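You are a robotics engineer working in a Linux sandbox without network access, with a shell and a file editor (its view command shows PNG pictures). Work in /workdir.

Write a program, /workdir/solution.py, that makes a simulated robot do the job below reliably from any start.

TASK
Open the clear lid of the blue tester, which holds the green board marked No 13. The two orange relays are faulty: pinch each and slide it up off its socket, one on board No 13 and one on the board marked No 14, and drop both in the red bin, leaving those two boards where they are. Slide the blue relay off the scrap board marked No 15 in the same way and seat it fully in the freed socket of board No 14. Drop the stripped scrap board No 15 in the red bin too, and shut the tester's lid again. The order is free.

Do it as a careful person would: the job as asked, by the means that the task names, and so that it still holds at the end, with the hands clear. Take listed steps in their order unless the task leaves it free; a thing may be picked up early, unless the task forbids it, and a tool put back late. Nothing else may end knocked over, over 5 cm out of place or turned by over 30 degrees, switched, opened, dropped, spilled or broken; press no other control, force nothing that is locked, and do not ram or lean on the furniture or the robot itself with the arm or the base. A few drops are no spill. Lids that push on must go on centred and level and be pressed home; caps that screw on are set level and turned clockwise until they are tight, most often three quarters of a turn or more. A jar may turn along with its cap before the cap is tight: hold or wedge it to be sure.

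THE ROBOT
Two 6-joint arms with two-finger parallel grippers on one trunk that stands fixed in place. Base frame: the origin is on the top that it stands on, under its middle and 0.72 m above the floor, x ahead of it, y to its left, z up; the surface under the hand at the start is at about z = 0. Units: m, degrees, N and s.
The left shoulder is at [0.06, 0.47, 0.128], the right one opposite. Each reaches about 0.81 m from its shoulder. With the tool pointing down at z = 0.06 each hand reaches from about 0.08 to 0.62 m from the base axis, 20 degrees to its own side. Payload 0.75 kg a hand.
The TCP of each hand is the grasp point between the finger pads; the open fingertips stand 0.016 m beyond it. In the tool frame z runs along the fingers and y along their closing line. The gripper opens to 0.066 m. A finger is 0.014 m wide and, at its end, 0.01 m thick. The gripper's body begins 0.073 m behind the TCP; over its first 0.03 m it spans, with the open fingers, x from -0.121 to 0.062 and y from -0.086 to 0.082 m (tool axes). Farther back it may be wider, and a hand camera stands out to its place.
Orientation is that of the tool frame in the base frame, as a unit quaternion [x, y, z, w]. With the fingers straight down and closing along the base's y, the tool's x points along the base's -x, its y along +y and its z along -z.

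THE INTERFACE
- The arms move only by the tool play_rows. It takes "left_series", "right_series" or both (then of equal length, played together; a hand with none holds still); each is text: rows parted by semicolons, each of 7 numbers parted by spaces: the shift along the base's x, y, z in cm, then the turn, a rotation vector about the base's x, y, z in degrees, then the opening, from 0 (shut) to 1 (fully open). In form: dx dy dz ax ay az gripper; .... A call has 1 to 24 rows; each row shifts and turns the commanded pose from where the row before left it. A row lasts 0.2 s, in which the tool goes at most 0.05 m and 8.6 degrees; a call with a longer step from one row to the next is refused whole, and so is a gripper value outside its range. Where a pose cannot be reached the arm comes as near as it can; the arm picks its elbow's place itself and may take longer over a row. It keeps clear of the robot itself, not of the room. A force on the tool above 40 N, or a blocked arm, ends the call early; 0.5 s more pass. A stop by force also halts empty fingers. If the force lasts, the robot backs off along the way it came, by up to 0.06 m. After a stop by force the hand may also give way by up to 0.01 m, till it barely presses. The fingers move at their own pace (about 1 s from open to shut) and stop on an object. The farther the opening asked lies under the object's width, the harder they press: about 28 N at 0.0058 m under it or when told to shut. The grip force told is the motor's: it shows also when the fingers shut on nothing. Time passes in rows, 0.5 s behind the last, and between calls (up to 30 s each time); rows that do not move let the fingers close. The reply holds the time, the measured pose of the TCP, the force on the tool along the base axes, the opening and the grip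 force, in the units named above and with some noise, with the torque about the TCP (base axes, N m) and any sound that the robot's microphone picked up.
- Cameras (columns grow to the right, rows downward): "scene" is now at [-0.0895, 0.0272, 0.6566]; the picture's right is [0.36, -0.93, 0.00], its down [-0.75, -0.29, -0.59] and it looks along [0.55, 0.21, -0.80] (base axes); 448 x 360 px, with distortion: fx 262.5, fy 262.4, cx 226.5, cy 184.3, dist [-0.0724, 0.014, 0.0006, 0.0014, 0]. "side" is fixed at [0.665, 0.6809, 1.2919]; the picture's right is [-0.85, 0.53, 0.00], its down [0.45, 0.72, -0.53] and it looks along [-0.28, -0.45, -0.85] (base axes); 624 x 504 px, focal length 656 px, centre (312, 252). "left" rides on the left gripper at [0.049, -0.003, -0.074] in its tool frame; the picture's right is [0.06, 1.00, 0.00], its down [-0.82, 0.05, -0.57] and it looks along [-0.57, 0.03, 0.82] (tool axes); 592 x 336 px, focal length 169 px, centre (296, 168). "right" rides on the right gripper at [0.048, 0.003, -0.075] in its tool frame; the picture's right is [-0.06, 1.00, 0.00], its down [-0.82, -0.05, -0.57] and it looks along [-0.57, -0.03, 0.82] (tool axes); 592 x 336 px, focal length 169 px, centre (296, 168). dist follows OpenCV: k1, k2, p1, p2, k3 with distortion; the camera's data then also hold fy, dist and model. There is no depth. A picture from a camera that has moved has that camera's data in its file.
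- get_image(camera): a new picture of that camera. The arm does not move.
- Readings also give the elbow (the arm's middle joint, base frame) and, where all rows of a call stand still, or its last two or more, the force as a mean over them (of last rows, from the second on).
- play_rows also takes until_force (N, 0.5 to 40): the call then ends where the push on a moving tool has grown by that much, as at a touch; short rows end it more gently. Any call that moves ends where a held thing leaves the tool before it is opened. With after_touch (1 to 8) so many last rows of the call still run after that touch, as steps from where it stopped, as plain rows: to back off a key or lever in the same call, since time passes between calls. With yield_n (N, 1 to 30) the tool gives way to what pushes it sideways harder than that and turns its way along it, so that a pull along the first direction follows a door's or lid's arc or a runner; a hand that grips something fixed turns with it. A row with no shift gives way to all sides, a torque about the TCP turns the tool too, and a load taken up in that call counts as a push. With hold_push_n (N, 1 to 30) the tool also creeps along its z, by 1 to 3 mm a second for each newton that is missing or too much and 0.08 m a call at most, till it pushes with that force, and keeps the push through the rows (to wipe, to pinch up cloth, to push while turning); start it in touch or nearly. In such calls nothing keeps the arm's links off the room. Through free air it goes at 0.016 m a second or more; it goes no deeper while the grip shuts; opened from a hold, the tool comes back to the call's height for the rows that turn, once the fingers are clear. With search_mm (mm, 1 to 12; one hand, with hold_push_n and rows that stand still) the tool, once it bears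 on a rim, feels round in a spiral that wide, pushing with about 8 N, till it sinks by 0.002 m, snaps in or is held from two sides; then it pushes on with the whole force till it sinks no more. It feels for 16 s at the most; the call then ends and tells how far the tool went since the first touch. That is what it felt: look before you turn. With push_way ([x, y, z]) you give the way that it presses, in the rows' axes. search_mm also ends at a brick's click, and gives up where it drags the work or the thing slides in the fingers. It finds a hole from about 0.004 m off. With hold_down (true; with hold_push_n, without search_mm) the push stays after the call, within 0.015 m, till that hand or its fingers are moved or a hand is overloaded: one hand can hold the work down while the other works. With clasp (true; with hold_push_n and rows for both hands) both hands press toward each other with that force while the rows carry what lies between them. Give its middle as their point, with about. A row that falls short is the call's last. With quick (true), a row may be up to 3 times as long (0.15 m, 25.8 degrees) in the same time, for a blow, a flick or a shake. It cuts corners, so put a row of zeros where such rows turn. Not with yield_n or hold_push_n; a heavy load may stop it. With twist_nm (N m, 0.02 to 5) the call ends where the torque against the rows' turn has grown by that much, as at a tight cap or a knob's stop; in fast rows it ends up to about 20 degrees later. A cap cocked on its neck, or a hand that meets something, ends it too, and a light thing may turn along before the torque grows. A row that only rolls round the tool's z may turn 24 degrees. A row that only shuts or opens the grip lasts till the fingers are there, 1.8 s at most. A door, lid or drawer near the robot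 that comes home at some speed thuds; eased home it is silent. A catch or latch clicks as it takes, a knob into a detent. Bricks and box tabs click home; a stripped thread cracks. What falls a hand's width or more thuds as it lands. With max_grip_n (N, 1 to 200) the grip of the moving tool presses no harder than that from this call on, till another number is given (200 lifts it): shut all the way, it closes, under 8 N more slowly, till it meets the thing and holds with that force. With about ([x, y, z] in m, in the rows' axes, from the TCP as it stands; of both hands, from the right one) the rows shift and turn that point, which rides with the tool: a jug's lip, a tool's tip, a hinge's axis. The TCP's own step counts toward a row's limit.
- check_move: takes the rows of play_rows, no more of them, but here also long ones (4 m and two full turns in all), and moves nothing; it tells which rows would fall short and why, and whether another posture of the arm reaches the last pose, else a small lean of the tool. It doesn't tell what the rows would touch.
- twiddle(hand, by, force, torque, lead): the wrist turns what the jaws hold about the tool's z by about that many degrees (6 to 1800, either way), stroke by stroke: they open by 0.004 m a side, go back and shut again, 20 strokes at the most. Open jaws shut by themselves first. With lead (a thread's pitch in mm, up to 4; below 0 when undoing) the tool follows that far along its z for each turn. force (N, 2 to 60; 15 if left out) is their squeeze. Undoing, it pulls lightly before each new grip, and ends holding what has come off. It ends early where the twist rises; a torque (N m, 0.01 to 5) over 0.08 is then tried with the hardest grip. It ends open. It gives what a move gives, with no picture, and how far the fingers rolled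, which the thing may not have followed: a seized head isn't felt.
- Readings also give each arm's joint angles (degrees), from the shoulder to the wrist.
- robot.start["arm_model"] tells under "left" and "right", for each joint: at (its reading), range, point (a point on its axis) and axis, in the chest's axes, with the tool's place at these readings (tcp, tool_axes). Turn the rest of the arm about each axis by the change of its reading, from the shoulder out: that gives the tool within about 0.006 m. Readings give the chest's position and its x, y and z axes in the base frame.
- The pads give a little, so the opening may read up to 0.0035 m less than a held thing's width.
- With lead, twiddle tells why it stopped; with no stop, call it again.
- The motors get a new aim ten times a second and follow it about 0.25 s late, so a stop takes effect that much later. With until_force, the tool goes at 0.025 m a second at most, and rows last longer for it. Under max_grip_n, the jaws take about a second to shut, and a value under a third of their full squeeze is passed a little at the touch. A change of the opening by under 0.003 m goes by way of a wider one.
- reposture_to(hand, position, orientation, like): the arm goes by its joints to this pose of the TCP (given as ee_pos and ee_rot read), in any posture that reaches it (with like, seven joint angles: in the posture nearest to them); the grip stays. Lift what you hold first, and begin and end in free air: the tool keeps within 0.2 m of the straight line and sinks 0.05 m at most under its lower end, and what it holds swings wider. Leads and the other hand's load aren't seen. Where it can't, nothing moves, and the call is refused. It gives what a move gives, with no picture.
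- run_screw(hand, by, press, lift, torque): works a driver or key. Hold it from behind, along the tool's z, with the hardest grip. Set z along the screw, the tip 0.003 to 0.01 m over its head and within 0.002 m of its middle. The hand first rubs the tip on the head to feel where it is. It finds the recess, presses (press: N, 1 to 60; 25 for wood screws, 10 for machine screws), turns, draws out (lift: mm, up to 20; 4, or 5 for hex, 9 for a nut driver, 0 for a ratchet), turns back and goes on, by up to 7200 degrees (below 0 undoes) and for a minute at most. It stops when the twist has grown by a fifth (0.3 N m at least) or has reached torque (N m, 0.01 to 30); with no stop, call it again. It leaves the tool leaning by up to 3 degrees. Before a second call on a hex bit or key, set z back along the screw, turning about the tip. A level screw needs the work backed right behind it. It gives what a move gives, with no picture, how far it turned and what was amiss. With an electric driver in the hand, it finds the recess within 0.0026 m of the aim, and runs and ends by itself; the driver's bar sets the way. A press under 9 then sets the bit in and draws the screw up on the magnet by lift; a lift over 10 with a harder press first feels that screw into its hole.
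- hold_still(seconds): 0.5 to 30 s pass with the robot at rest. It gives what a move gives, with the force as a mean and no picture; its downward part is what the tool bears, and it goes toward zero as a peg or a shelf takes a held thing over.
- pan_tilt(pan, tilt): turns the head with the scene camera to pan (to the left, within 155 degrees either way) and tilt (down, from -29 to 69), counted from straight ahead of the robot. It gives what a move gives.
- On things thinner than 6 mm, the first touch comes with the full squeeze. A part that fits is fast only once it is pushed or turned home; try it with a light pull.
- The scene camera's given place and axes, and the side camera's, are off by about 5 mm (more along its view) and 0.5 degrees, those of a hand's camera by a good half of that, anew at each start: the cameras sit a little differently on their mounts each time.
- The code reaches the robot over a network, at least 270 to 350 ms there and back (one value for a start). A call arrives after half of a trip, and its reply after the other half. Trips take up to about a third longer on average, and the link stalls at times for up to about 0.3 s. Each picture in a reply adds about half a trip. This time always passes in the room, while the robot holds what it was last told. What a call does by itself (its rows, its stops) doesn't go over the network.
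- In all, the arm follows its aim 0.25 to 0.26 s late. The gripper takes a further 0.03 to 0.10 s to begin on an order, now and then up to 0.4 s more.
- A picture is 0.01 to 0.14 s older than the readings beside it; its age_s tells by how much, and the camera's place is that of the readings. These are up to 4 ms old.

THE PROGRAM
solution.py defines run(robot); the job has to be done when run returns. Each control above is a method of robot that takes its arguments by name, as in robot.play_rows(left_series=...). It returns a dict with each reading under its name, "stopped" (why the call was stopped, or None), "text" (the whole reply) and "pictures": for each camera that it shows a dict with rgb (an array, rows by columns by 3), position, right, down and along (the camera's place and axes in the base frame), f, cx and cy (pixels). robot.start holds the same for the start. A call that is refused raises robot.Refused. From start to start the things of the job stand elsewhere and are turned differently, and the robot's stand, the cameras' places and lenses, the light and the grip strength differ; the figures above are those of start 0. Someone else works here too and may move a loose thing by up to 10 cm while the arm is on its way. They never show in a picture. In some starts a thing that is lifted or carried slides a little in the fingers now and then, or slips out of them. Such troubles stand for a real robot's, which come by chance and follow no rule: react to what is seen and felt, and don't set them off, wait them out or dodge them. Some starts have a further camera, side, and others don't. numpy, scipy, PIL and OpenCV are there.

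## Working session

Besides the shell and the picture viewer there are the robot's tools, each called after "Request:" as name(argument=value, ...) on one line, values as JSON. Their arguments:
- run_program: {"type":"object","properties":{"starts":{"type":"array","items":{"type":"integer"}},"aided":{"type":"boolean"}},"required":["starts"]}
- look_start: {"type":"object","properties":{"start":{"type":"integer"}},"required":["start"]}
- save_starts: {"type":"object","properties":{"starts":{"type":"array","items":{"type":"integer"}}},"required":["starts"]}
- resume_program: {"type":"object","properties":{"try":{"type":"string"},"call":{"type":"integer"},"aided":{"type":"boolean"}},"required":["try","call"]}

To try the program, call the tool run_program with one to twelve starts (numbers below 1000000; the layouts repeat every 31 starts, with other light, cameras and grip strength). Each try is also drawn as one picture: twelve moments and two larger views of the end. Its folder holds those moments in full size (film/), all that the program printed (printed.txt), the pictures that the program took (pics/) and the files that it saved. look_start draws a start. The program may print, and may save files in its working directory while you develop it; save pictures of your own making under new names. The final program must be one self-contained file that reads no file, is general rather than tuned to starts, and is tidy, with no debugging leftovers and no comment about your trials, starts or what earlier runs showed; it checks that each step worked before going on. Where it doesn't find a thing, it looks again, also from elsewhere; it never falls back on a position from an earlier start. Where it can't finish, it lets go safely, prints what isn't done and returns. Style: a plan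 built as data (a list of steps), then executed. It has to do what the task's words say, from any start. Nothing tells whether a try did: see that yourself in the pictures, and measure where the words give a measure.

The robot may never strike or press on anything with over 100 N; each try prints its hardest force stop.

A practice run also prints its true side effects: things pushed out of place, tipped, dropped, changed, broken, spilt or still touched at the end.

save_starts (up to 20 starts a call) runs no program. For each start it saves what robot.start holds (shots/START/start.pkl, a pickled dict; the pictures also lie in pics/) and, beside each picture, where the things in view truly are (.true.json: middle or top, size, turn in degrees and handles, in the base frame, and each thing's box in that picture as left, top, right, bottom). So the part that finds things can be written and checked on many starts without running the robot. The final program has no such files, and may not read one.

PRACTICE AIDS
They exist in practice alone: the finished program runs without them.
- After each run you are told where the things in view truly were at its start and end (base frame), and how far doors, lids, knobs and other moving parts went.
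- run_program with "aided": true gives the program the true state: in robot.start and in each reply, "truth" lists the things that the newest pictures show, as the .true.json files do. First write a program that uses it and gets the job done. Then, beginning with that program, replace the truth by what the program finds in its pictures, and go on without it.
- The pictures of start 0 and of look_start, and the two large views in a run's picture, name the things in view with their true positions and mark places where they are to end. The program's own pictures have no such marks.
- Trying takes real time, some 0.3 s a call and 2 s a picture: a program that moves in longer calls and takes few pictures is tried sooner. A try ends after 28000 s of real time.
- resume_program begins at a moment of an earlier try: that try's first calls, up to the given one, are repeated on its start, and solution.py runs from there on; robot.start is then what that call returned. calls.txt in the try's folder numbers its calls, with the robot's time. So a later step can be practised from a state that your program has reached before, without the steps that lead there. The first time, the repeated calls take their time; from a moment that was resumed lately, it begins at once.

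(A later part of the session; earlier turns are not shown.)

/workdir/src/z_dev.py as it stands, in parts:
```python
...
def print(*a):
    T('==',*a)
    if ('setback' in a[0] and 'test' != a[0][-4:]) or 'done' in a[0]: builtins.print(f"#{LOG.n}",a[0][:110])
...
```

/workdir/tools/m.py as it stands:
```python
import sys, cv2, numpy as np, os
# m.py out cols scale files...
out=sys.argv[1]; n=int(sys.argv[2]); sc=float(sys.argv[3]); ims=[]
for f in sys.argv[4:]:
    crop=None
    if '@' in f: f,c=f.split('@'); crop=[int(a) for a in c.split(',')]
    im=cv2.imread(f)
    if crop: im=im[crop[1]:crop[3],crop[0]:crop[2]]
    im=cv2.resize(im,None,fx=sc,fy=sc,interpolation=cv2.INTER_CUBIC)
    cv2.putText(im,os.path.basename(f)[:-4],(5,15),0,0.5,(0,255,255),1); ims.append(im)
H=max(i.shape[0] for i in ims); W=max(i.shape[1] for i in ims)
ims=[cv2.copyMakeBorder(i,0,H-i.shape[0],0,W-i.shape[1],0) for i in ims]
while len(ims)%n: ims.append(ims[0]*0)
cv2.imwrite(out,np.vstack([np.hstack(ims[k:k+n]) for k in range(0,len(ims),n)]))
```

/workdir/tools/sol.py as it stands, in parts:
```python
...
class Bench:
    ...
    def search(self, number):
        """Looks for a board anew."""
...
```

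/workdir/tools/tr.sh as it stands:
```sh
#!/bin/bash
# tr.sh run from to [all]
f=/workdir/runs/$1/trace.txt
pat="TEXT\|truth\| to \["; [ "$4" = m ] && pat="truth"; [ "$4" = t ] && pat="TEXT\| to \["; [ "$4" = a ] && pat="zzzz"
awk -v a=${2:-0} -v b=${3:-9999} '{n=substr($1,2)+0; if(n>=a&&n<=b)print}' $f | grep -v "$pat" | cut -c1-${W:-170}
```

Request:
run_program(starts=[43,48,49,50,51,52,53,54,55,56,57,58])

```text
start 43: the program ran to its end; ended at 413 s after 171 calls; force stops 0; side effects: none; picture: runs/019_start43/film.png
truly, at the start (base frame, m): tester lid middle [0.386, 0.47, 0.089], turned to -0.0 degrees (shut 0.0, open 85.0); relay middle [0.392, 0.522, 0.069], turned -90.0 degrees; reject bin middle [0.441, -0.016, 0.063], turned 84.0 degrees; relay middle [0.222, 0.252, 0.017], turned -90.0 degrees; relay middle [0.382, 0.252, 0.017], turned -90.0 degrees; relay socket of board No 14 top [0.222, 0.252, 0.002], turned -90.0 degrees; circuit board middle [0.38, 0.2, 0.01], turned -90.0 degrees; lid middle [0.43, -0.42, 0.236], turned -90.0 degrees; deionised water bottle middle [0.43, -0.42, 0.122], turned -90.0 degrees; tester power switch middle [0.267, 0.385, 0.071], turned to 0.0 degrees (shut 0.0, open 90.0); antistatic brush middle [0.27, -0.45, 0.018], turned -90.0 degrees; circuit board middle [0.435, -0.61, 0.064], turned -90.0 degrees; tester start button middle [0.267, 0.435, 0.061], slid to -0.0 (shut 0.0, open 0.004); spare gripper jaw middle [0.26, -0.36, 0.006], turned -90.0 degrees; circuit board middle [0.475, -0.61, 0.064], turned -90.0 degrees; circuit board middle [0.515, -0.61, 0.064], turned -90.0 degrees
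truly, at the end (base frame, m): tester lid middle [0.386, 0.47, 0.089], turned to -0.0 degrees (shut 0.0, open 85.0); relay middle [0.365, -0.049, 0.02], turned 60.0 degrees; reject bin middle [0.441, -0.017, 0.063], turned 84.0 degrees; relay middle [0.498, -0.049, 0.019], turned -51.0 degrees; relay middle [0.223, 0.252, 0.017], turned -90.0 degrees; relay socket of board No 14 top [0.222, 0.253, 0.002], turned -90.0 degrees; circuit board middle [0.448, 0.001, 0.038], turned 174.0 degrees; lid middle [0.43, -0.42, 0.236], turned -90.0 degrees; tester power switch middle [0.267, 0.385, 0.071], turned to 0.0 degrees (shut 0.0, open 90.0); deionised water bottle middle [0.43, -0.42, 0.122], turned -90.0 degrees; tester start button middle [0.267, 0.435, 0.061], slid to -0.0 (shut 0.0, open 0.004); antistatic brush middle [0.27, -0.45, 0.018], turned -90.0 degrees; circuit board middle [0.221, 0.201, 0.01], turned -90.0 degrees; circuit board middle [0.435, -0.61, 0.064], turned -90.0 degrees; spare gripper jaw middle [0.26, -0.36, 0.006], turned -90.0 degrees; circuit board middle [0.475, -0.61, 0.064], turned -90.0 degrees
truly, parts that move: tester lid turns from 0 (shut) to 85 (open) degrees: -0 at the start, -0 to 85 on the way, -0 at the end; tester power switch turns from 0 (shut) to 90 (open) degrees: 0 at the start, 0 to 0 on the way, 0 at the end; tester start button slides from 0 (shut) to 4 (open) mm: -0 at the start, -0 to -0 on the way, -0 at the end; loader magazine door turns from 0 (shut) to 90 (open) degrees: 0 at the start, 0 to 0 on the way, 0 at the end
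#171 All done.

start 48: the program ran to its end; ended at 418 s after 178 calls; force stops 0; side effects: none; picture: runs/019_start48/film.png
truly, at the start (base frame, m): tester lid middle [0.386, 0.42, 0.089], turned to -0.0 degrees (shut 0.0, open 85.0); relay middle [0.392, 0.472, 0.069], turned -90.0 degrees; reject bin middle [0.293, -0.058, 0.063], turned 81.0 degrees; relay middle [0.222, 0.202, 0.017], turned -90.0 degrees; relay middle [0.382, 0.202, 0.017], turned -90.0 degrees; relay socket of board No 14 top [0.222, 0.202, 0.002], turned -90.0 degrees; circuit board middle [0.38, 0.15, 0.01], turned -90.0 degrees; lid middle [0.43, -0.47, 0.236], turned -90.0 degrees; tester power switch middle [0.267, 0.335, 0.071], turned to 0.0 degrees (shut 0.0, open 90.0); deionised water bottle middle [0.43, -0.47, 0.122], turned -90.0 degrees; tester start button middle [0.267, 0.385, 0.061], slid to -0.0 (shut 0.0, open 0.004); antistatic brush middle [0.27, -0.5, 0.018], turned -90.0 degrees; circuit board middle [0.39, 0.42, 0.062], turned -90.0 degrees; board tester middle [0.355, 0.42, 0.035], turned -90.0 degrees; spare gripper jaw middle [0.26, -0.41, 0.006], turned -90.0 degrees; circuit board middle [0.435, -0.66, 0.064], turned -90.0 degrees
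truly, at the end (base frame, m): tester lid middle [0.386, 0.42, 0.089], turned to 0.2 degrees (shut 0.0, open 85.0); relay middle [0.251, -0.055, 0.02], turned 14.0 degrees; reject bin middle [0.293, -0.058, 0.063], turned 81.0 degrees; relay middle [0.368, -0.078, 0.019], turned -72.0 degrees; relay middle [0.222, 0.202, 0.017], turned -90.0 degrees; relay socket of board No 14 top [0.222, 0.202, 0.002], turned -90.0 degrees; circuit board middle [0.285, -0.037, 0.042], turned 171.0 degrees; lid middle [0.43, -0.47, 0.236], turned -90.0 degrees; tester power switch middle [0.267, 0.335, 0.071], turned to 0.0 degrees (shut 0.0, open 90.0); tester start button middle [0.267, 0.385, 0.061], slid to -0.0 (shut 0.0, open 0.004); deionised water bottle middle [0.43, -0.47, 0.122], turned -90.0 degrees; antistatic brush middle [0.27, -0.5, 0.018], turned -90.0 degrees; circuit board middle [0.39, 0.42, 0.062], turned -90.0 degrees; board tester middle [0.355, 0.42, 0.035], turned -90.0 degrees; spare gripper jaw middle [0.26, -0.41, 0.006], turned -90.0 degrees; circuit board middle [0.22, 0.15, 0.01], turned -90.0 degrees
truly, parts that move: tester lid turns from 0 (shut) to 85 (open) degrees: -0 at the start, -0 to 83.8 on the way, 0.2 at the end; tester power switch turns from 0 (shut) to 90 (open) degrees: 0 at the start, 0 to 0 on the way, 0 at the end; tester start button slides from 0 (shut) to 4 (open) mm: -0 at the start, -0 to -0 on the way, -0 at the end; top pedestal drawer slides from 0 (shut) to 455 (open) mm: 0 at the start, 0 to 0 on the way, 0 at the end
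#178 All done.

start 49: the program ran to its end; ended at 363 s after 157 calls; force stops 0; side effects: none; picture: runs/019_start49/film.png
truly, at the start (base frame, m): tester lid middle [0.386, 0.42, 0.089], turned to -0.0 degrees (shut 0.0, open 85.0); relay middle [0.392, 0.472, 0.069], turned -90.0 degrees; reject bin middle [0.269, -0.024, 0.063], turned 91.0 degrees; relay middle [0.222, 0.202, 0.017], turned -90.0 degrees; relay middle [0.382, 0.202, 0.017], turned -90.0 degrees; relay socket of board No 14 top [0.222, 0.202, 0.002], turned -90.0 degrees; circuit board middle [0.38, 0.15, 0.01], turned -90.0 degrees; lid middle [0.43, -0.47, 0.236], turned -90.0 degrees; deionised water bottle middle [0.43, -0.47, 0.122], turned -90.0 degrees; tester power switch middle [0.267, 0.335, 0.071], turned to 0.0 degrees (shut 0.0, open 90.0); tester start button middle [0.267, 0.385, 0.061], slid to -0.0 (shut 0.0, open 0.004); antistatic brush middle [0.27, -0.5, 0.018], turned -90.0 degrees; spare gripper jaw middle [0.26, -0.41, 0.006], turned -90.0 degrees; circuit board middle [0.39, 0.42, 0.062], turned -90.0 degrees; circuit board middle [0.435, -0.66, 0.064], turned -90.0 degrees; board tester middle [0.355, 0.42, 0.035], turned -90.0 degrees
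truly, at the end (base frame, m): tester lid middle [0.386, 0.42, 0.089], turned to -0.0 degrees (shut 0.0, open 85.0); relay middle [0.208, -0.058, 0.019], turned 120.0 degrees; reject bin middle [0.269, -0.024, 0.063], turned 91.0 degrees; relay middle [0.274, -0.028, 0.019], turned -87.0 degrees; relay middle [0.222, 0.202, 0.017], turned -90.0 degrees; relay socket of board No 14 top [0.221, 0.203, 0.002], turned -90.0 degrees; circuit board middle [0.257, -0.003, 0.041], turned -179.0 degrees; lid middle [0.43, -0.47, 0.236], turned -90.0 degrees; tester power switch middle [0.267, 0.335, 0.071], turned to -0.0 degrees (shut 0.0, open 90.0); tester start button middle [0.267, 0.385, 0.061], slid to -0.0 (shut 0.0, open 0.004); deionised water bottle middle [0.43, -0.47, 0.122], turned -90.0 degrees; antistatic brush middle [0.27, -0.5, 0.018], turned -90.0 degrees; circuit board middle [0.391, 0.422, 0.062], turned -90.0 degrees; board tester middle [0.355, 0.42, 0.035], turned -90.0 degrees; spare gripper jaw middle [0.26, -0.41, 0.006], turned -90.0 degrees; circuit board middle [0.22, 0.15, 0.01], turned -90.0 degrees
truly, parts that move: tester lid turns from 0 (shut) to 85 (open) degrees: -0 at the start, -0 to 82.3 on the way, -0 at the end; tester power switch turns from 0 (shut) to 90 (open) degrees: 0 at the start, 0 to 0 on the way, -0 at the end; tester start button slides from 0 (shut) to 4 (open) mm: -0 at the start, -0 to -0 on the way, -0 at the end
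#157 All done.

start 50: the program ran to its end; ended at 410 s after 166 calls; force stops 0; side effects: none; picture: runs/019_start50/film.png
truly, at the start (base frame, m): tester lid middle [0.386, 0.42, 0.089], turned to -0.0 degrees (shut 0.0, open 85.0); relay middle [0.392, 0.472, 0.069], turned -90.0 degrees; reject bin middle [0.293, -0.057, 0.063], turned -91.0 degrees; relay middle [0.222, 0.202, 0.017], turned -90.0 degrees; relay middle [0.382, 0.202, 0.017], turned -90.0 degrees; relay socket of board No 14 top [0.222, 0.202, 0.002], turned -90.0 degrees; circuit board middle [0.38, 0.15, 0.01], turned -90.0 degrees; lid middle [0.43, -0.47, 0.236], turned -90.0 degrees; tester power switch middle [0.267, 0.335, 0.071], turned to 0.0 degrees (shut 0.0, open 90.0); deionised water bottle middle [0.43, -0.47, 0.122], turned -90.0 degrees; tester start button middle [0.267, 0.385, 0.061], slid to -0.0 (shut 0.0, open 0.004); circuit board middle [0.39, 0.42, 0.062], turned -90.0 degrees; antistatic brush middle [0.27, -0.5, 0.018], turned -90.0 degrees; board tester middle [0.355, 0.42, 0.035], turned -90.0 degrees; spare gripper jaw middle [0.26, -0.41, 0.006], turned -90.0 degrees; circuit board middle [0.435, -0.66, 0.064], turned -90.0 degrees
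truly, at the end (base frame, m): tester lid middle [0.386, 0.42, 0.089], turned to -0.0 degrees (shut 0.0, open 85.0); relay middle [0.232, -0.073, 0.019], turned 42.0 degrees; reject bin middle [0.293, -0.055, 0.063], turned -90.0 degrees; relay middle [0.32, -0.079, 0.02], turned -104.0 degrees; relay middle [0.222, 0.2, 0.017], turned -90.0 degrees; relay socket of board No 14 top [0.222, 0.2, 0.002], turned -90.0 degrees; circuit board middle [0.289, -0.035, 0.04], turned 179.0 degrees; lid middle [0.43, -0.47, 0.236], turned -90.0 degrees; tester power switch middle [0.267, 0.335, 0.071], turned to 0.0 degrees (shut 0.0, open 90.0); tester start button middle [0.267, 0.385, 0.061], slid to -0.0 (shut 0.0, open 0.004); deionised water bottle middle [0.43, -0.47, 0.122], turned -90.0 degrees; antistatic brush middle [0.27, -0.5, 0.018], turned -90.0 degrees; circuit board middle [0.39, 0.422, 0.062], turned -90.0 degrees; spare gripper jaw middle [0.26, -0.41, 0.006], turned -90.0 degrees; board tester middle [0.355, 0.42, 0.035], turned -90.0 degrees; circuit board middle [0.22, 0.148, 0.01], turned -90.0 degrees
truly, parts that move: tester lid turns from 0 (shut) to 85 (open) degrees: -0 at the start, -0 to 82.8 on the way, -0 at the end; tester power switch turns from 0 (shut) to 90 (open) degrees: 0 at the start, 0 to 0 on the way, 0 at the end; tester start button slides from 0 (shut) to 4 (open) mm: -0 at the start, -0 to -0 on the way, -0 at the end
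#166 All done.

start 51: the program ran to its end; ended at 410 s after 177 calls; force stops 0; side effects: none; picture: runs/019_start51/film.png
truly, at the start (base frame, m): tester lid middle [0.386, 0.47, 0.089], turned to -0.0 degrees (shut 0.0, open 85.0); relay middle [0.392, 0.522, 0.069], turned -90.0 degrees; reject bin middle [0.336, -0.002, 0.063], turned -90.0 degrees; relay middle [0.222, 0.252, 0.017], turned -90.0 degrees; relay middle [0.382, 0.252, 0.017], turned -90.0 degrees; relay socket of board No 14 top [0.222, 0.252, 0.002], turned -90.0 degrees; circuit board middle [0.38, 0.2, 0.01], turned -90.0 degrees; lid middle [0.43, -0.42, 0.236], turned -90.0 degrees; tester power switch middle [0.267, 0.385, 0.071], turned to 0.0 degrees (shut 0.0, open 90.0); deionised water bottle middle [0.43, -0.42, 0.122], turned -90.0 degrees; tester start button middle [0.267, 0.435, 0.061], slid to -0.0 (shut 0.0, open 0.004); antistatic brush middle [0.27, -0.45, 0.018], turned -90.0 degrees; circuit board middle [0.39, 0.47, 0.062], turned -90.0 degrees; circuit board middle [0.435, -0.61, 0.064], turned -90.0 degrees; board tester middle [0.355, 0.47, 0.035], turned -90.0 degrees; spare gripper jaw middle [0.26, -0.36, 0.006], turned -90.0 degrees
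truly, at the end (base frame, m): tester lid middle [0.386, 0.47, 0.089], turned to -0.0 degrees (shut 0.0, open 85.0); relay middle [0.249, -0.014, 0.029], turned -97.0 degrees; reject bin middle [0.335, 0.001, 0.063], turned -90.0 degrees; relay middle [0.371, -0.009, 0.019], turned -78.0 degrees; relay middle [0.223, 0.251, 0.017], turned -90.0 degrees; relay socket of board No 14 top [0.222, 0.252, 0.002], turned -90.0 degrees; circuit board middle [0.336, 0.021, 0.047], turned 179.0 degrees; lid middle [0.43, -0.42, 0.236], turned -90.0 degrees; tester power switch middle [0.267, 0.385, 0.071], turned to 0.0 degrees (shut 0.0, open 90.0); deionised water bottle middle [0.43, -0.42, 0.122], turned -90.0 degrees; tester start button middle [0.267, 0.435, 0.061], slid to -0.0 (shut 0.0, open 0.004); antistatic brush middle [0.27, -0.45, 0.018], turned -90.0 degrees; circuit board middle [0.221, 0.2, 0.01], turned -90.0 degrees; circuit board middle [0.435, -0.61, 0.064], turned -90.0 degrees; spare gripper jaw middle [0.26, -0.36, 0.006], turned -90.0 degrees; circuit board middle [0.475, -0.61, 0.064], turned -90.0 degrees
truly, parts that move: tester lid turns from 0 (shut) to 85 (open) degrees: -0 at the start, -0 to 82.9 on the way, -0 at the end; tester power switch turns from 0 (shut) to 90 (open) degrees: 0 at the start, 0 to 0 on the way, 0 at the end; tester start button slides from 0 (shut) to 4 (open) mm: -0 at the start, -0 to -0 on the way, -0 at the end
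#177 All done.

start 52: the program ran to its end; ended at 395 s after 165 calls; force stops 0; side effects: none; picture: runs/019_start52/film.png
truly, at the start (base frame, m): tester lid middle [0.386, 0.42, 0.089], turned to -0.0 degrees (shut 0.0, open 85.0); relay middle [0.392, 0.472, 0.069], turned -90.0 degrees; reject bin middle [0.25, -0.056, 0.063], turned 88.0 degrees; relay middle [0.222, 0.202, 0.017], turned -90.0 degrees; relay middle [0.382, 0.202, 0.017], turned -90.0 degrees; relay socket of board No 14 top [0.222, 0.202, 0.002], turned -90.0 degrees; circuit board middle [0.38, 0.15, 0.01], turned -90.0 degrees; lid middle [0.43, -0.47, 0.236], turned -90.0 degrees; deionised water bottle middle [0.43, -0.47, 0.122], turned -90.0 degrees; tester power switch middle [0.267, 0.335, 0.071], turned to 0.0 degrees (shut 0.0, open 90.0); tester start button middle [0.267, 0.385, 0.061], slid to -0.0 (shut 0.0, open 0.004); circuit board middle [0.39, 0.42, 0.062], turned -90.0 degrees; board tester middle [0.355, 0.42, 0.035], turned -90.0 degrees; antistatic brush middle [0.27, -0.5, 0.018], turned -90.0 degrees; spare gripper jaw middle [0.26, -0.41, 0.006], turned -90.0 degrees; circuit board middle [0.435, -0.66, 0.064], turned -90.0 degrees
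truly, at the end (base frame, m): tester lid middle [0.386, 0.42, 0.089], turned to -0.0 degrees (shut 0.0, open 85.0); relay middle [0.169, -0.099, 0.02], turned -112.0 degrees; reject bin middle [0.25, -0.054, 0.063], turned 89.0 degrees; relay middle [0.257, -0.05, 0.019], turned -87.0 degrees; relay middle [0.222, 0.202, 0.017], turned -90.0 degrees; relay socket of board No 14 top [0.221, 0.203, 0.002], turned -90.0 degrees; circuit board middle [0.241, -0.043, 0.044], turned 179.0 degrees; lid middle [0.43, -0.47, 0.236], turned -90.0 degrees; tester power switch middle [0.267, 0.335, 0.071], turned to 0.0 degrees (shut 0.0, open 90.0); tester start button middle [0.267, 0.385, 0.061], slid to -0.0 (shut 0.0, open 0.004); deionised water bottle middle [0.43, -0.47, 0.122], turned -90.0 degrees; antistatic brush middle [0.27, -0.5, 0.018], turned -90.0 degrees; circuit board middle [0.391, 0.419, 0.062], turned -91.0 degrees; board tester middle [0.355, 0.42, 0.035], turned -90.0 degrees; spare gripper jaw middle [0.26, -0.41, 0.006], turned -90.0 degrees; circuit board middle [0.219, 0.151, 0.01], turned -90.0 degrees
truly, parts that move: tester lid turns from 0 (shut) to 85 (open) degrees: -0 at the start, -0 to 82.5 on the way, -0 at the end; tester power switch turns from 0 (shut) to 90 (open) degrees: 0 at the start, 0 to 0 on the way, 0 at the end; tester start button slides from 0 (shut) to 4 (open) mm: -0 at the start, -0 to -0 on the way, -0 at the end
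#165 All done.

start 53: the program ran to its end; ended at 380 s after 154 calls; force stops 0; side effects: none; picture: runs/019_start53/film.png
truly, at the start (base frame, m): tester lid middle [0.386, 0.37, 0.089], turned to -0.0 degrees (shut 0.0, open 85.0); relay middle [0.392, 0.422, 0.069], turned -90.0 degrees; reject bin middle [0.402, -0.097, 0.063], turned -94.0 degrees; relay middle [0.222, 0.152, 0.017], turned -90.0 degrees; relay middle [0.382, 0.152, 0.017], turned -90.0 degrees; relay socket of board No 14 top [0.222, 0.152, 0.002], turned -90.0 degrees; circuit board middle [0.38, 0.1, 0.01], turned -90.0 degrees; lid middle [0.43, -0.52, 0.236], turned -90.0 degrees; deionised water bottle middle [0.43, -0.52, 0.122], turned -90.0 degrees; tester start button middle [0.267, 0.335, 0.061], slid to -0.0 (shut 0.0, open 0.004); tester power switch middle [0.267, 0.285, 0.071], turned to 0.0 degrees (shut 0.0, open 90.0); circuit board middle [0.39, 0.37, 0.062], turned -90.0 degrees; board tester middle [0.355, 0.37, 0.035], turned -90.0 degrees; antistatic brush middle [0.27, -0.55, 0.018], turned -90.0 degrees; spare gripper jaw middle [0.26, -0.46, 0.006], turned -90.0 degrees; stock bin middle [0.315, -0.295, 0.063], turned -90.0 degrees
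truly, at the end (base frame, m): tester lid middle [0.386, 0.37, 0.089], turned to -0.0 degrees (shut 0.0, open 85.0); relay middle [0.328, -0.097, 0.019], turned -89.0 degrees; reject bin middle [0.402, -0.094, 0.063], turned -94.0 degrees; relay middle [0.482, -0.122, 0.029], turned -4.0 degrees; relay middle [0.222, 0.153, 0.017], turned -90.0 degrees; relay socket of board No 14 top [0.222, 0.153, 0.002], turned -90.0 degrees; circuit board middle [0.392, -0.069, 0.045], turned 176.0 degrees; lid middle [0.43, -0.52, 0.236], turned -90.0 degrees; tester power switch middle [0.267, 0.285, 0.071], turned to 0.0 degrees (shut 0.0, open 90.0); tester start button middle [0.267, 0.335, 0.061], slid to -0.0 (shut 0.0, open 0.004); deionised water bottle middle [0.43, -0.52, 0.122], turned -90.0 degrees; circuit board middle [0.39, 0.37, 0.062], turned -90.0 degrees; board tester middle [0.355, 0.37, 0.035], turned -90.0 degrees; antistatic brush middle [0.27, -0.55, 0.018], turned -90.0 degrees; spare gripper jaw middle [0.26, -0.46, 0.006], turned -90.0 degrees; stock bin middle [0.315, -0.295, 0.063], turned -90.0 degrees
truly, parts that move: tester lid turns from 0 (shut) to 85 (open) degrees: -0 at the start, -0 to 85 on the way, -0 at the end; tester start button slides from 0 (shut) to 4 (open) mm: -0 at the start, -0 to -0 on the way, -0 at the end; tester power switch turns from 0 (shut) to 90 (open) degrees: 0 at the start, 0 to 0 on the way, 0 at the end; loader magazine door turns from 0 (shut) to 90 (open) degrees: 0 at the start, 0 to 0 on the way, 0 at the end
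#154 All done.

start 54: the program ran to its end; ended at 388 s after 170 calls; force stops 0; side effects: none; picture: runs/019_start54/film.png
truly, at the start (base frame, m): tester lid middle [0.386, 0.37, 0.089], turned to -0.0 degrees (shut 0.0, open 85.0); relay middle [0.392, 0.422, 0.069], turned -90.0 degrees; reject bin middle [0.376, -0.069, 0.063], turned 90.0 degrees; relay middle [0.222, 0.152, 0.017], turned -90.0 degrees; relay middle [0.382, 0.152, 0.017], turned -90.0 degrees; relay socket of board No 14 top [0.222, 0.152, 0.002], turned -90.0 degrees; circuit board middle [0.38, 0.1, 0.01], turned -90.0 degrees; lid middle [0.43, -0.52, 0.236], turned -90.0 degrees; deionised water bottle middle [0.43, -0.52, 0.122], turned -90.0 degrees; tester start button middle [0.267, 0.335, 0.061], slid to -0.0 (shut 0.0, open 0.004); tester power switch middle [0.267, 0.285, 0.071], turned to 0.0 degrees (shut 0.0, open 90.0); circuit board middle [0.39, 0.37, 0.062], turned -90.0 degrees; board tester middle [0.355, 0.37, 0.035], turned -90.0 degrees; antistatic brush middle [0.27, -0.55, 0.018], turned -90.0 degrees; spare gripper jaw middle [0.26, -0.46, 0.006], turned -90.0 degrees; stock bin middle [0.315, -0.295, 0.063], turned -90.0 degrees
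truly, at the end (base frame, m): tester lid middle [0.386, 0.37, 0.089], turned to -0.0 degrees (shut 0.0, open 85.0); relay middle [0.333, -0.024, 0.019], turned 90.0 degrees; reject bin middle [0.376, -0.068, 0.063], turned 90.0 degrees; relay middle [0.428, -0.078, 0.02], turned -103.0 degrees; relay middle [0.223, 0.15, 0.017], turned -90.0 degrees; relay socket of board No 14 top [0.222, 0.151, 0.002], turned -90.0 degrees; circuit board middle [0.366, -0.083, 0.043], turned 180.0 degrees; lid middle [0.43, -0.52, 0.236], turned -90.0 degrees; tester power switch middle [0.267, 0.285, 0.071], turned to 0.0 degrees (shut 0.0, open 90.0); tester start button middle [0.267, 0.335, 0.061], slid to -0.0 (shut 0.0, open 0.004); deionised water bottle middle [0.43, -0.52, 0.122], turned -90.0 degrees; circuit board middle [0.39, 0.37, 0.062], turned -90.0 degrees; board tester middle [0.355, 0.37, 0.035], turned -90.0 degrees; antistatic brush middle [0.27, -0.55, 0.018], turned -90.0 degrees; spare gripper jaw middle [0.26, -0.46, 0.006], turned -90.0 degrees; stock bin middle [0.315, -0.295, 0.063], turned -90.0 degrees
truly, parts that move: tester lid turns from 0 (shut) to 85 (open) degrees: -0 at the start, -0 to 84.7 on the way, -0 at the end; tester start button slides from 0 (shut) to 4 (open) mm: -0 at the start, -0 to -0 on the way, -0 at the end; tester power switch turns from 0 (shut) to 90 (open) degrees: 0 at the start, 0 to 0 on the way, 0 at the end; loader magazine door turns from 0 (shut) to 90 (open) degrees: 0 at the start, 0 to 0 on the way, 0 at the end
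#170 All done.

start 55: the program ran to its end; ended at 379 s after 157 calls; force stops 0; side effects: none; picture: runs/019_start55/film.png
truly, at the start (base frame, m): tester lid middle [0.386, 0.42, 0.089], turned to -0.0 degrees (shut 0.0, open 85.0); relay middle [0.392, 0.472, 0.069], turned -90.0 degrees; reject bin middle [0.371, -0.047, 0.063], turned 89.0 degrees; relay middle [0.222, 0.202, 0.017], turned -90.0 degrees; relay middle [0.382, 0.202, 0.017], turned -90.0 degrees; relay socket of board No 14 top [0.222, 0.202, 0.002], turned -90.0 degrees; circuit board middle [0.38, 0.15, 0.01], turned -90.0 degrees; lid middle [0.43, -0.47, 0.236], turned -90.0 degrees; deionised water bottle middle [0.43, -0.47, 0.122], turned -90.0 degrees; tester power switch middle [0.267, 0.335, 0.071], turned to 0.0 degrees (shut 0.0, open 90.0); antistatic brush middle [0.27, -0.5, 0.018], turned -90.0 degrees; tester start button middle [0.267, 0.385, 0.061], slid to -0.0 (shut 0.0, open 0.004); spare gripper jaw middle [0.26, -0.41, 0.006], turned -90.0 degrees; circuit board middle [0.39, 0.42, 0.062], turned -90.0 degrees; circuit board middle [0.435, -0.66, 0.064], turned -90.0 degrees; stock bin middle [0.315, -0.245, 0.063], turned -90.0 degrees
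truly, at the end (base frame, m): tester lid middle [0.386, 0.42, 0.089], turned to -0.0 degrees (shut 0.0, open 85.0); relay middle [0.291, -0.079, 0.019], turned -132.0 degrees; reject bin middle [0.371, -0.047, 0.063], turned 89.0 degrees; relay middle [0.377, -0.032, 0.019], turned -22.0 degrees; relay middle [0.222, 0.201, 0.017], turned -90.0 degrees; relay socket of board No 14 top [0.222, 0.202, 0.002], turned -90.0 degrees; circuit board middle [0.36, -0.046, 0.044], turned 180.0 degrees; lid middle [0.43, -0.47, 0.236], turned -90.0 degrees; tester power switch middle [0.267, 0.335, 0.071], turned to 0.0 degrees (shut 0.0, open 90.0); tester start button middle [0.267, 0.385, 0.061], slid to -0.0 (shut 0.0, open 0.004); deionised water bottle middle [0.43, -0.47, 0.122], turned -90.0 degrees; antistatic brush middle [0.27, -0.5, 0.018], turned -90.0 degrees; circuit board middle [0.389, 0.419, 0.062], turned -90.0 degrees; board tester middle [0.355, 0.42, 0.035], turned -90.0 degrees; spare gripper jaw middle [0.26, -0.41, 0.006], turned -90.0 degrees; circuit board middle [0.22, 0.15, 0.01], turned -90.0 degrees
truly, parts that move: tester lid turns from 0 (shut) to 85 (open) degrees: -0 at the start, -0 to 85 on the way, -0 at the end; tester power switch turns from 0 (shut) to 90 (open) degrees: 0 at the start, 0 to 0 on the way, 0 at the end; tester start button slides from 0 (shut) to 4 (open) mm: -0 at the start, -0 to -0 on the way, -0 at the end; loader magazine door turns from 0 (shut) to 90 (open) degrees: 0 at the start, 0 to 0 on the way, 0 at the end
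#157 All done.

start 56: the program ran to its end; ended at 351 s after 152 calls; force stops 0; side effects: none; picture: runs/019_start56/film.png
truly, at the start (base frame, m): tester lid middle [0.386, 0.37, 0.089], turned to -0.0 degrees (shut 0.0, open 85.0); relay middle [0.392, 0.422, 0.069], turned -90.0 degrees; reject bin middle [0.265, -0.102, 0.063], turned 97.0 degrees; relay middle [0.222, 0.152, 0.017], turned -90.0 degrees; relay middle [0.382, 0.152, 0.017], turned -90.0 degrees; relay socket of board No 14 top [0.222, 0.152, 0.002], turned -90.0 degrees; circuit board middle [0.38, 0.1, 0.01], turned -90.0 degrees; lid middle [0.43, -0.52, 0.236], turned -90.0 degrees; deionised water bottle middle [0.43, -0.52, 0.122], turned -90.0 degrees; tester power switch middle [0.267, 0.285, 0.071], turned to 0.0 degrees (shut 0.0, open 90.0); tester start button middle [0.267, 0.335, 0.061], slid to -0.0 (shut 0.0, open 0.004); antistatic brush middle [0.27, -0.55, 0.018], turned -90.0 degrees; spare gripper jaw middle [0.26, -0.46, 0.006], turned -90.0 degrees; stock bin middle [0.315, -0.295, 0.063], turned -90.0 degrees; circuit board middle [0.39, 0.37, 0.062], turned -90.0 degrees; relay middle [0.29, -0.321, 0.019], turned -92.0 degrees
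truly, at the end (base frame, m): tester lid middle [0.386, 0.37, 0.089], turned to -0.0 degrees (shut 0.0, open 85.0); relay middle [0.205, -0.147, 0.02], turned -105.0 degrees; reject bin middle [0.264, -0.102, 0.063], turned 97.0 degrees; relay middle [0.292, -0.082, 0.019], turned -145.0 degrees; relay middle [0.222, 0.151, 0.017], turned -90.0 degrees; relay socket of board No 14 top [0.221, 0.152, 0.002], turned -90.0 degrees; circuit board middle [0.258, -0.103, 0.045], turned -174.0 degrees; lid middle [0.43, -0.52, 0.236], turned -90.0 degrees; tester power switch middle [0.267, 0.285, 0.071], turned to 0.0 degrees (shut 0.0, open 90.0); tester start button middle [0.267, 0.335, 0.061], slid to -0.0 (shut 0.0, open 0.004); deionised water bottle middle [0.43, -0.52, 0.122], turned -90.0 degrees; circuit board middle [0.39, 0.37, 0.062], turned -90.0 degrees; board tester middle [0.355, 0.37, 0.035], turned -90.0 degrees; antistatic brush middle [0.27, -0.55, 0.018], turned -90.0 degrees; spare gripper jaw middle [0.26, -0.46, 0.006], turned -90.0 degrees; stock bin middle [0.315, -0.295, 0.063], turned -90.0 degrees
truly, parts that move: tester lid turns from 0 (shut) to 85 (open) degrees: -0 at the start, -0 to 84.5 on the way, -0 at the end; tester power switch turns from 0 (shut) to 90 (open) degrees: 0 at the start, 0 to 0 on the way, 0 at the end; tester start button slides from 0 (shut) to 4 (open) mm: -0 at the start, -0 to -0 on the way, -0 at the end
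#152 All done.

start 57: the program ran to its end; ended at 365 s after 153 calls; force stops 0; side effects: none; picture: runs/019_start57/film.png
truly, at the start (base frame, m): tester lid middle [0.386, 0.37, 0.089], turned to -0.0 degrees (shut 0.0, open 85.0); relay middle [0.392, 0.422, 0.069], turned -90.0 degrees; reject bin middle [0.262, -0.125, 0.063], turned 88.0 degrees; relay middle [0.222, 0.152, 0.017], turned -90.0 degrees; relay middle [0.382, 0.152, 0.017], turned -90.0 degrees; relay socket of board No 14 top [0.222, 0.152, 0.002], turned -90.0 degrees; circuit board middle [0.38, 0.1, 0.01], turned -90.0 degrees; lid middle [0.43, -0.52, 0.236], turned -90.0 degrees; deionised water bottle middle [0.43, -0.52, 0.122], turned -90.0 degrees; tester start button middle [0.267, 0.335, 0.061], slid to -0.0 (shut 0.0, open 0.004); tester power switch middle [0.267, 0.285, 0.071], turned to 0.0 degrees (shut 0.0, open 90.0); circuit board middle [0.39, 0.37, 0.062], turned -90.0 degrees; board tester middle [0.355, 0.37, 0.035], turned -90.0 degrees; antistatic brush middle [0.27, -0.55, 0.018], turned -90.0 degrees; spare gripper jaw middle [0.26, -0.46, 0.006], turned -90.0 degrees; stock bin middle [0.315, -0.295, 0.063], turned -90.0 degrees
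truly, at the end (base frame, m): tester lid middle [0.386, 0.37, 0.089], turned to -0.0 degrees (shut 0.0, open 85.0); relay middle [0.197, -0.093, 0.02], turned -106.0 degrees; reject bin middle [0.261, -0.122, 0.063], turned 89.0 degrees; relay middle [0.279, -0.121, 0.02], turned -108.0 degrees; relay middle [0.221, 0.153, 0.017], turned -90.0 degrees; relay socket of board No 14 top [0.222, 0.152, 0.002], turned -90.0 degrees; circuit board middle [0.243, -0.128, 0.046], turned 177.0 degrees; lid middle [0.43, -0.52, 0.236], turned -90.0 degrees; tester power switch middle [0.267, 0.285, 0.071], turned to 0.0 degrees (shut 0.0, open 90.0); tester start button middle [0.267, 0.335, 0.061], slid to -0.0 (shut 0.0, open 0.004); deionised water bottle middle [0.43, -0.52, 0.122], turned -90.0 degrees; circuit board middle [0.39, 0.37, 0.062], turned -90.0 degrees; board tester middle [0.355, 0.37, 0.035], turned -90.0 degrees; antistatic brush middle [0.27, -0.55, 0.018], turned -90.0 degrees; spare gripper jaw middle [0.26, -0.46, 0.006], turned -90.0 degrees; stock bin middle [0.315, -0.295, 0.063], turned -90.0 degrees
truly, parts that move: tester lid turns from 0 (shut) to 85 (open) degrees: -0 at the start, -0 to 80.5 on the way, -0 at the end; tester start button slides from 0 (shut) to 4 (open) mm: -0 at the start, -0 to -0 on the way, -0 at the end; tester power switch turns from 0 (shut) to 90 (open) degrees: 0 at the start, 0 to 0 on the way, 0 at the end
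#153 All done.

start 58: the program ran to its end; ended at 426 s after 175 calls; force stops 0; side effects: fitted board was pushed out of place; picture: runs/019_start58/film.png
truly, at the start (base frame, m): tester lid middle [0.386, 0.47, 0.089], turned to -0.0 degrees (shut 0.0, open 85.0); relay middle [0.392, 0.522, 0.069], turned -90.0 degrees; reject bin middle [0.462, -0.004, 0.063], turned 94.0 degrees; relay middle [0.222, 0.252, 0.017], turned -90.0 degrees; relay middle [0.382, 0.252, 0.017], turned -90.0 degrees; relay socket of board No 14 top [0.222, 0.252, 0.002], turned -90.0 degrees; circuit board middle [0.38, 0.2, 0.01], turned -90.0 degrees; lid middle [0.43, -0.42, 0.236], turned -90.0 degrees; deionised water bottle middle [0.43, -0.42, 0.122], turned -90.0 degrees; tester power switch middle [0.267, 0.385, 0.071], turned to 0.0 degrees (shut 0.0, open 90.0); tester start button middle [0.267, 0.435, 0.061], slid to -0.0 (shut 0.0, open 0.004); circuit board middle [0.39, 0.47, 0.062], turned -90.0 degrees; board tester middle [0.355, 0.47, 0.035], turned -90.0 degrees; antistatic brush middle [0.27, -0.45, 0.018], turned -90.0 degrees; circuit board middle [0.435, -0.61, 0.064], turned -90.0 degrees; spare gripper jaw middle [0.26, -0.36, 0.006], turned -90.0 degrees
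truly, at the end (base frame, m): tester lid middle [0.386, 0.47, 0.089], turned to -0.0 degrees (shut 0.0, open 85.0); relay middle [0.397, -0.054, 0.02], turned -29.0 degrees; reject bin middle [0.461, -0.007, 0.063], turned 96.0 degrees; relay middle [0.517, -0.019, 0.02], turned 31.0 degrees; relay middle [0.228, 0.251, 0.017], turned -83.0 degrees; relay socket of board No 14 top [0.397, 0.002, 0.028], turned 6.0 degrees; circuit board middle [0.231, 0.2, 0.01], turned -83.0 degrees; lid middle [0.43, -0.42, 0.236], turned -90.0 degrees; tester power switch middle [0.267, 0.385, 0.071], turned to 0.0 degrees (shut 0.0, open 90.0); deionised water bottle middle [0.43, -0.42, 0.122], turned -90.0 degrees; tester start button middle [0.267, 0.435, 0.061], slid to -0.0 (shut 0.0, open 0.004); antistatic brush middle [0.27, -0.45, 0.018], turned -90.0 degrees; circuit board middle [0.435, -0.61, 0.064], turned -90.0 degrees; spare gripper jaw middle [0.26, -0.36, 0.006], turned -90.0 degrees; circuit board middle [0.39, 0.469, 0.062], turned -90.0 degrees; board tester middle [0.355, 0.47, 0.035], turned -90.0 degrees
truly, parts that move: tester lid turns from 0 (shut) to 85 (open) degrees: -0 at the start, -0 to 83.1 on the way, -0 at the end; tester power switch turns from 0 (shut) to 90 (open) degrees: 0 at the start, 0 to 0 on the way, 0 at the end; tester start button slides from 0 (shut) to 4 (open) mm: -0 at the start, -0 to -0 on the way, -0 at the end; loader magazine door turns from 0 (shut) to 90 (open) degrees: 0 at the start, 0 to 0 on the way, 0 at the end
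#175 All done.
```

```bash
cd /workdir; tools/tr.sh 019_start58 0 20 m | cut -c1-140; tools/tr.sh 019_start58 70 175 | grep -v "foot\|label" | cut -c1-130
```

```text
#0 t0 == find the boards and the bin
#3 t4  to [328.7 438.7 329.1] lean 1 err [-0.1 -0.1 -0.1][ 0.  0. -0.] op 66.2
#5 t10  to [220. 170. 210.] lean 0 err [-1.7  3.3  1.8][-0.1  0.  -0.1] op 66.2
#6 t10     board 71 [228.8 207.5  -2.3][ 1.  -0.4 -2.4]
#7 t16  to [217.9 173.1 215. ] lean 1 err [ 0.4  0.  -0.2][-0.1  0.   0. ] op 66.2
#9 t21  to [360. 455. 210.] lean 0 err [-0.7 -0.8  0.5][ 0.1 -0.  -0. ] op 66.2
#10 t21     board 15 None
#10 t21     board 63 [391.2 472.3  52.6][ 0.6  0.9 -2.4]
#11 t33  to [340. 175. 210.] lean 0 err [0.2 2.2 1.2][-0. -0. -0.] op 66.2
#12 t33     board 54 [388.7 200.2  -0.2][ 0.3 -0.6 -2.2]
#13 t33     mount [ 51.4  -4.6 -76. ][-28.2 -26.4  83.5] 0.6131386861313869
#14 t33     watch_bin True 0.84 [461.2 -10.5   0. ][0.  0.  4.4]
#14 t33 == open the tester's lid
#16 t47  to [363.8 471.9 287. ] lean 0 err [ 0.4  0.2 -1.1][ 0.   0.2 -0.3] op 66.2
#18 t52  to [314.3 474.  193.8] lean 15 err [1.6 0.5 1. ][-0.1 -0.1 -0. ] op 23.8
#19 t52     board 71 [-5.4 -3.5 -0.3][0.  0.2 0.1]
#19 t52     lid 0.0
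#20 t56  to [325.  469.7 135.9] lean 15 err [ 0.5 -0.6  1.2][-0.  -0.2  0. ] op 23.8
#70 t184 == drop the relay of board No 14 in the bin
#75 t194     board 77 [-6.5 -2.1  0.4][-0.4 -1.3 -0.4]
#77 t198     board 69 [-0.2 -0.5  0.2][ 0.   0.  -0.1]
#84 t212     board 69 [ 0.3 -0.9  0.3][-0.   0.1  0. ]
#85 t212     watch_bin False 0.70 [471.5 -11.8   0. ][0.  0.  2.9]
#88 t223     watch_bin False 0.70 [471.5 -11.8   0. ][0.  0.  2.9]
#89 t223     see_bin 1.05 [478.6  -0.7   0. ][0.  0.  2.8]
#93 t234     see_bin 0.74 [466.8  -7.1   0. ][0.  0.  2.9]
#95 t238     see_bin 0.74 [468.3  -9.1   0. ][0.  0.  2.6]
#95 t238     area 0.0056
#95 t238 == seat the blue relay on board No 14
#99 t247     board 71 [-11.5   2.   -0.2][-0.   0.9 -0.5]
#101 t251     board 65 [-0.1 -0.9  0.4][-0.2 -0.  -0.1]
#109 t268     board 63 [-1.7  1.7  0.1][0.  0.  0.4]
#111 t274     board 55 [12.3  0.1 -0.1][-0.1  0.   6.8]
#114 t286     board 51 [-2.7 -0.1  0.6][-0.8  0.2  0.1]
#116 t292     board 65 [ 0.8 -0.2 -0.4][ 0.6 -0.1  0. ]
#118 t297     board 62 [ 0.1 -0.   0.3][-0.  0. -0.]
#120 t300     board 62 [-0.1  0.2 -0.1][0. 0. 0.]
#122 t304     board 62 [ 0.3 -0.3  0.1][-0. -0. -0.]
#124 t308     board 65 [ 0.2  0.2 -0.3][ 0.  0. -0.]
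#126 t312     board 61 [-0.4 -0.3  0.5][-0.  0.  0.]
#128 t315     board 63 [-0.1  0.2 -0.2][ 0. -0.  0.]
#130 t319     board 57 [ 0.1 -0.1  0.2][-0.1  0.  -0. ]
#132 t322     board 61 [ 0.2  0.1 -0.2][ 0.  -0.1  0. ]
#134 t325     board 60 [-0.1 -0.2  0.2][-0.1  0.1  0. ]
#136 t329     board 61 [0.  0.3 0. ][ 0.1 -0.  -0. ]
#142 t342     board 68 [ 1.  -0.5 -0.6][ 0.3 -0.1  0.1]
#142 t342 == drop board No 15 in the bin
#147 t351     board 67 [116.9 194.9  -1.3][-0.1  0.1  4.6]
#150 t365     board 51 [ 1.1 -6.6  1.5][-0.7 -0.8 -0.4]
#152 t369     board 48 [-0.4  0.2  0.7][ 0.3  0.1 -0.1]
#158 t382     watch_bin False 1.00 [468.3  -9.1   0. ][0.  0.  2.6]
#161 t393     watch_bin False 1.00 [468.3  -9.1   0. ][0.  0.  2.6]
#162 t393     see_bin 0.52 [467.8  -1.9   0. ][0.  0.  4.1]
#162 t393     board 35 [-1.  -2.4 -3.5][-0.2  1.   0.8]
#167 t407     see_bin 0.77 [466.4  -9.9   0. ][0.  0.  4.5]
#169 t411     see_bin 0.73 [467.6 -12.3   0. ][0. 0. 4.]
#169 t411     area 0.0196
#169 t411 == see that the blue relay is still seated
#173 t420     board 66 [ 0.   0.3 -0.2][-0.  0. -0.]
#173 t420 == take the hand clear
#175 t426 == All done.
```

View /workdir/runs/019_start58/film.png

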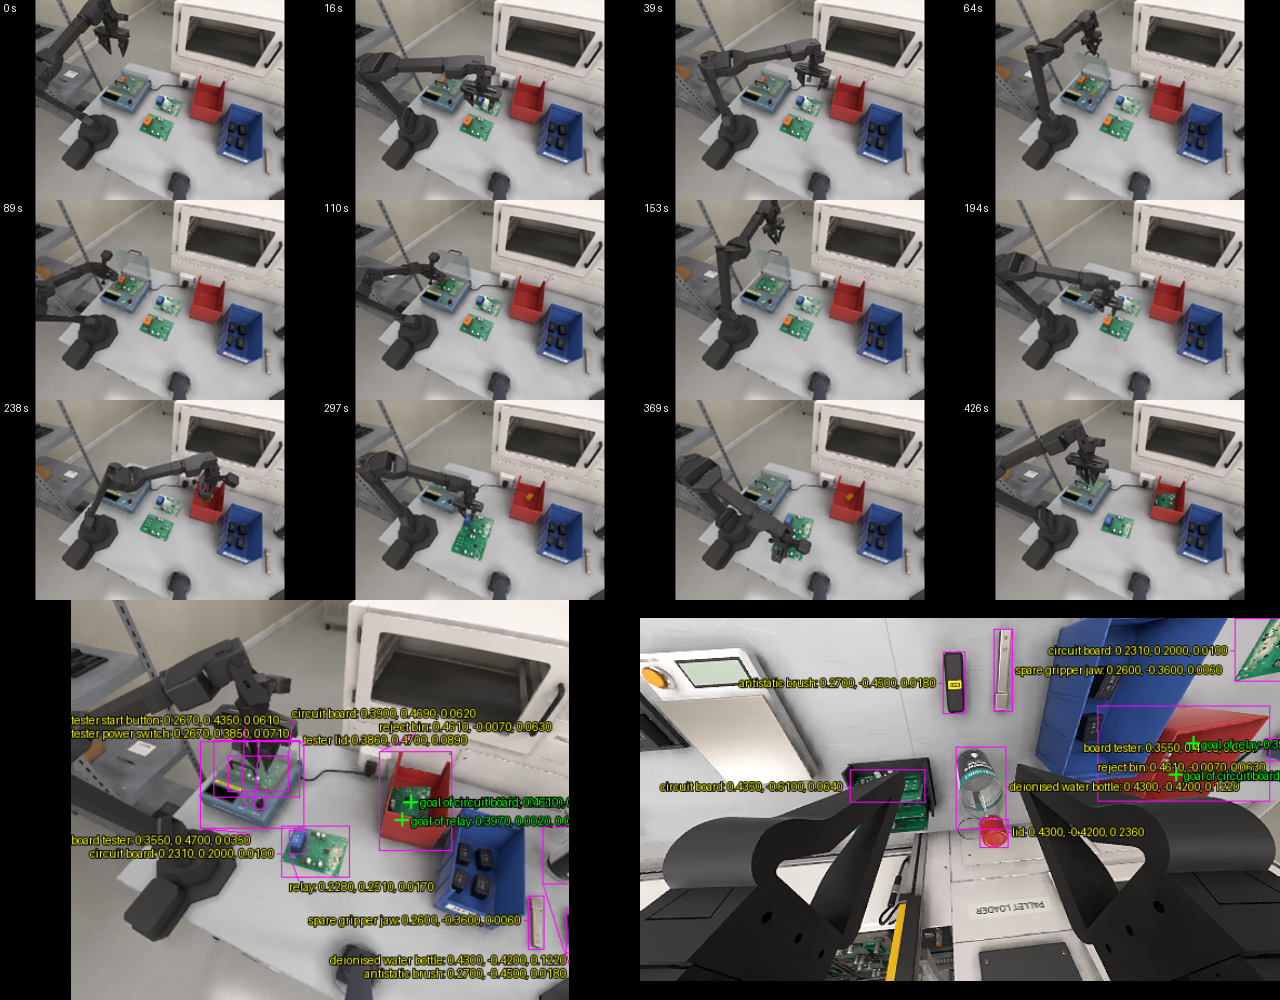

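```bash
cd /workdir; tools/tr.sh 019_start58 99 116 m | cut -c1-150; ls runs/019_start58/pics | grep png | sed -n '24,36p' | tr '\n' ' '
```

```text
#99 t247     board 71 [-11.5   2.   -0.2][-0.   0.9 -0.5]
#100 t251  to [386.3 253.6  54.6] lean 1 err [0.6 0.8 1.5][-0.3 -0.4  0.1] op 55.9
#101 t251     board 65 [-0.1 -0.9  0.4][-0.2 -0.  -0.1]
#102 t255  to [386.  252.9  29.9] lean 1 err [ 0.6 -2.1  1.4][-0.1 -0.3 -0. ] op 55.9
#103 t257  to [386.  252.9  29.9] lean 1 err [-1.3 -1.  -0.1][0.  0.1 0.2] op 55.9
#104 t259  to [386.  252.9  29.9] lean 1 err [ 0.4  0.5 -1. ][ 0.1 -0.   0.2] op 55.9
#106 t263  to [386.3 253.4  32.8] lean 1 err [-1.1  1.  -3.4][ 0.2  0.3 -0.1] op 30.9
#107 t265  to [386.3 253.4  37.8] lean 1 err [-1.1  1.  -4.9][0.4 0.5 0.1] op 30.9
#108 t268  to [386.3 253.4  46.8] lean 1 err [-1.9  1.4 -0.8][ 0.1  0.3 -0. ] op 30.9
#109 t268     board 63 [-1.7  1.7  0.1][0.  0.  0.4]
#110 t274  to [227.3 253.9  46.7] lean 1 err [ 3.9 -1.3  2.5][-0.4 -0.4  0.3] op 30.9
#111 t274     board 55 [12.3  0.1 -0.1][-0.1  0.   6.8]
#111 t274     label [  3.8   0.9 -12.8][  1.7 -19.   -0.3]
#111 t274     foot [ 6.6 -1.2  8.7] off 10.0 high 17.6
#113 t286  to [237.7 255.1  48.3] lean 20 err [-0.2 -0.5  2.3][ 0.  -0.1 -0.1] op 30.9
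#114 t286     board 51 [-2.7 -0.1  0.6][-0.8  0.2  0.1]
#114 t286     label [-3.  -0.6 -0.4][-2.4 10.9  0.9]
#114 t286     foot [-3.8 -1.5 10.6] off 4.4 high 15.5
#115 t292  to [233.3 255.1  50.6] lean 8 err [ 2.  -1.4  4. ][-0.4 -0.4  0.1] op 30.9
#116 t292     board 65 [ 0.8 -0.2 -0.4][ 0.6 -0.1  0. ]
#116 t292     label [-0.1 -0.1  0.1][-0.2  0.3 -0. ]
#116 t292     foot [ 0.8 -1.6 12.2] off 1.7 high 12.6
099_left.png 101_left.png 109_left.png 110_scene.png 113_scene.png 114_left.png 118_left.png 121_left.png 125_left.png 128_left.png 137_left.png 139_left.png 143_left.png 
```

```bash
cd /workdir; tools/py tools/m.py view/a.png 2 1 runs/019_start58/pics/{128,137,139,143}_left.png; cat > /tmp/l1.py <<'EOF'
import glob,re
for d in sorted(glob.glob('/workdir/runs/01[89]_*')):
    L=open(d+'/trace.txt').read().split('\n')
    k=[i for i,l in enumerate(L) if 'seat the blue' in l][0]
    to=[l for l in L[k:k+40] if ' to [' in l and re.search(r'op (3[01]|29)',l)][:4]
    lab=[l for l in L[k:] if 'label' in l][0]
    print(d[-7:],[re.search(r'err \[([^\]]*)\]',l).group(1).split()[-1] for l in to],lab[lab.index('label'):])
EOF
python /tmp/l1.py
```

```text
start40 ['-0.2', '-3.8', '-1.8', '3.1'] label [0.3 0.1 0.2][ 0.2 -0.4  0.1]
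start41 ['-1.1', '-3.7', '-1.6', '-1.2'] label [ 0.2 -1.2  0.7][ 0.3 -0.3  0. ]
start42 ['-0.4', '-2.7', '-2.', '2.6'] label [ 0.1 -0.2 -1. ][-0.6 -1.1 -0.3]
start43 ['-0.9', '0.2', '0.2', '1.5'] label [0.5 0.7 0.3][ 0.5 -0.3 -0.1]
start44 ['-2.4', '-3.8', '0.1', '1.3'] label [0.2 0.3 0.1][ 0.3 -0.6  0.3]
start45 ['-1.9', '-3.4', '-1.3', '0.4'] label [ 0.1 -0.3 -0.2][-0.2 -0.5  0.1]
start46 ['-3.5', '-3.6', '-2.', '2.'] label [ 0.2 -0.4 -0. ][ 0.1 -0.3  0.1]
start47 ['-3.4', '-5.5', '-2.4', '1.7'] label [-0.3 -0.2  0.2][-0.2  0.1 -0.1]
start43 ['-1.4', '-3.', '-0.7', '1.2'] label [ 0.1 -0.3  0.8][-0.8 -0.1 -0.1]
start48 ['-1.9', '-1.8', '-0.7', '0.1'] label [0.4 0.6 0.5][-0.2 -0.1  0.2]
start49 ['-2.6', '-2.2', '-1.4', '1.4'] label [ 0.3 -0.4  0.1][ 0.  -0.  -0.1]
start50 ['-1.5', '0.7', '-0.2', '-0.'] label [ 1.2  0.8 -0.5][ 0.2 -0.4  0.2]
start51 ['-2.9', '-4.9', '-2.1', '-0.2'] label [ 0.3 -0.3  0. ][-0.   0.2  0.3]
start52 ['-2.7', '-3.', '-1.2', '1.8'] label [1.4 0.1 0. ][ 0.3 -0.4  0.4]
start53 ['-1.3', '0.4', '-0.9', '0.3'] label [ 0.8 -0.5  0.3][-0.2 -0.4  0.1]
start54 ['-1.9', '-1.9', '-1.2', '0.5'] label [ 0.2 -2.   0.7][-0.4 -0.1  0.2]
start55 ['0.', '-3.', '-0.6', '1.2'] label [0.3 0.1 0.1][-0.5 -0.6 -0. ]
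start56 ['-1.9', '-1.2', '-2.4', '-0.3'] label [-0.  -0.  -2.1][ 0.1 -0.5 -0.1]
start57 ['-2.8', '-2.9', '0.4', '0.1'] label [ 1.1 -0.8  0.5][-0.1 -0.5  0.3]
start58 ['-3.4', '-4.9', '-0.8', '2.5'] label [  3.8   0.9 -12.8][  1.7 -19.   -0.3]
```

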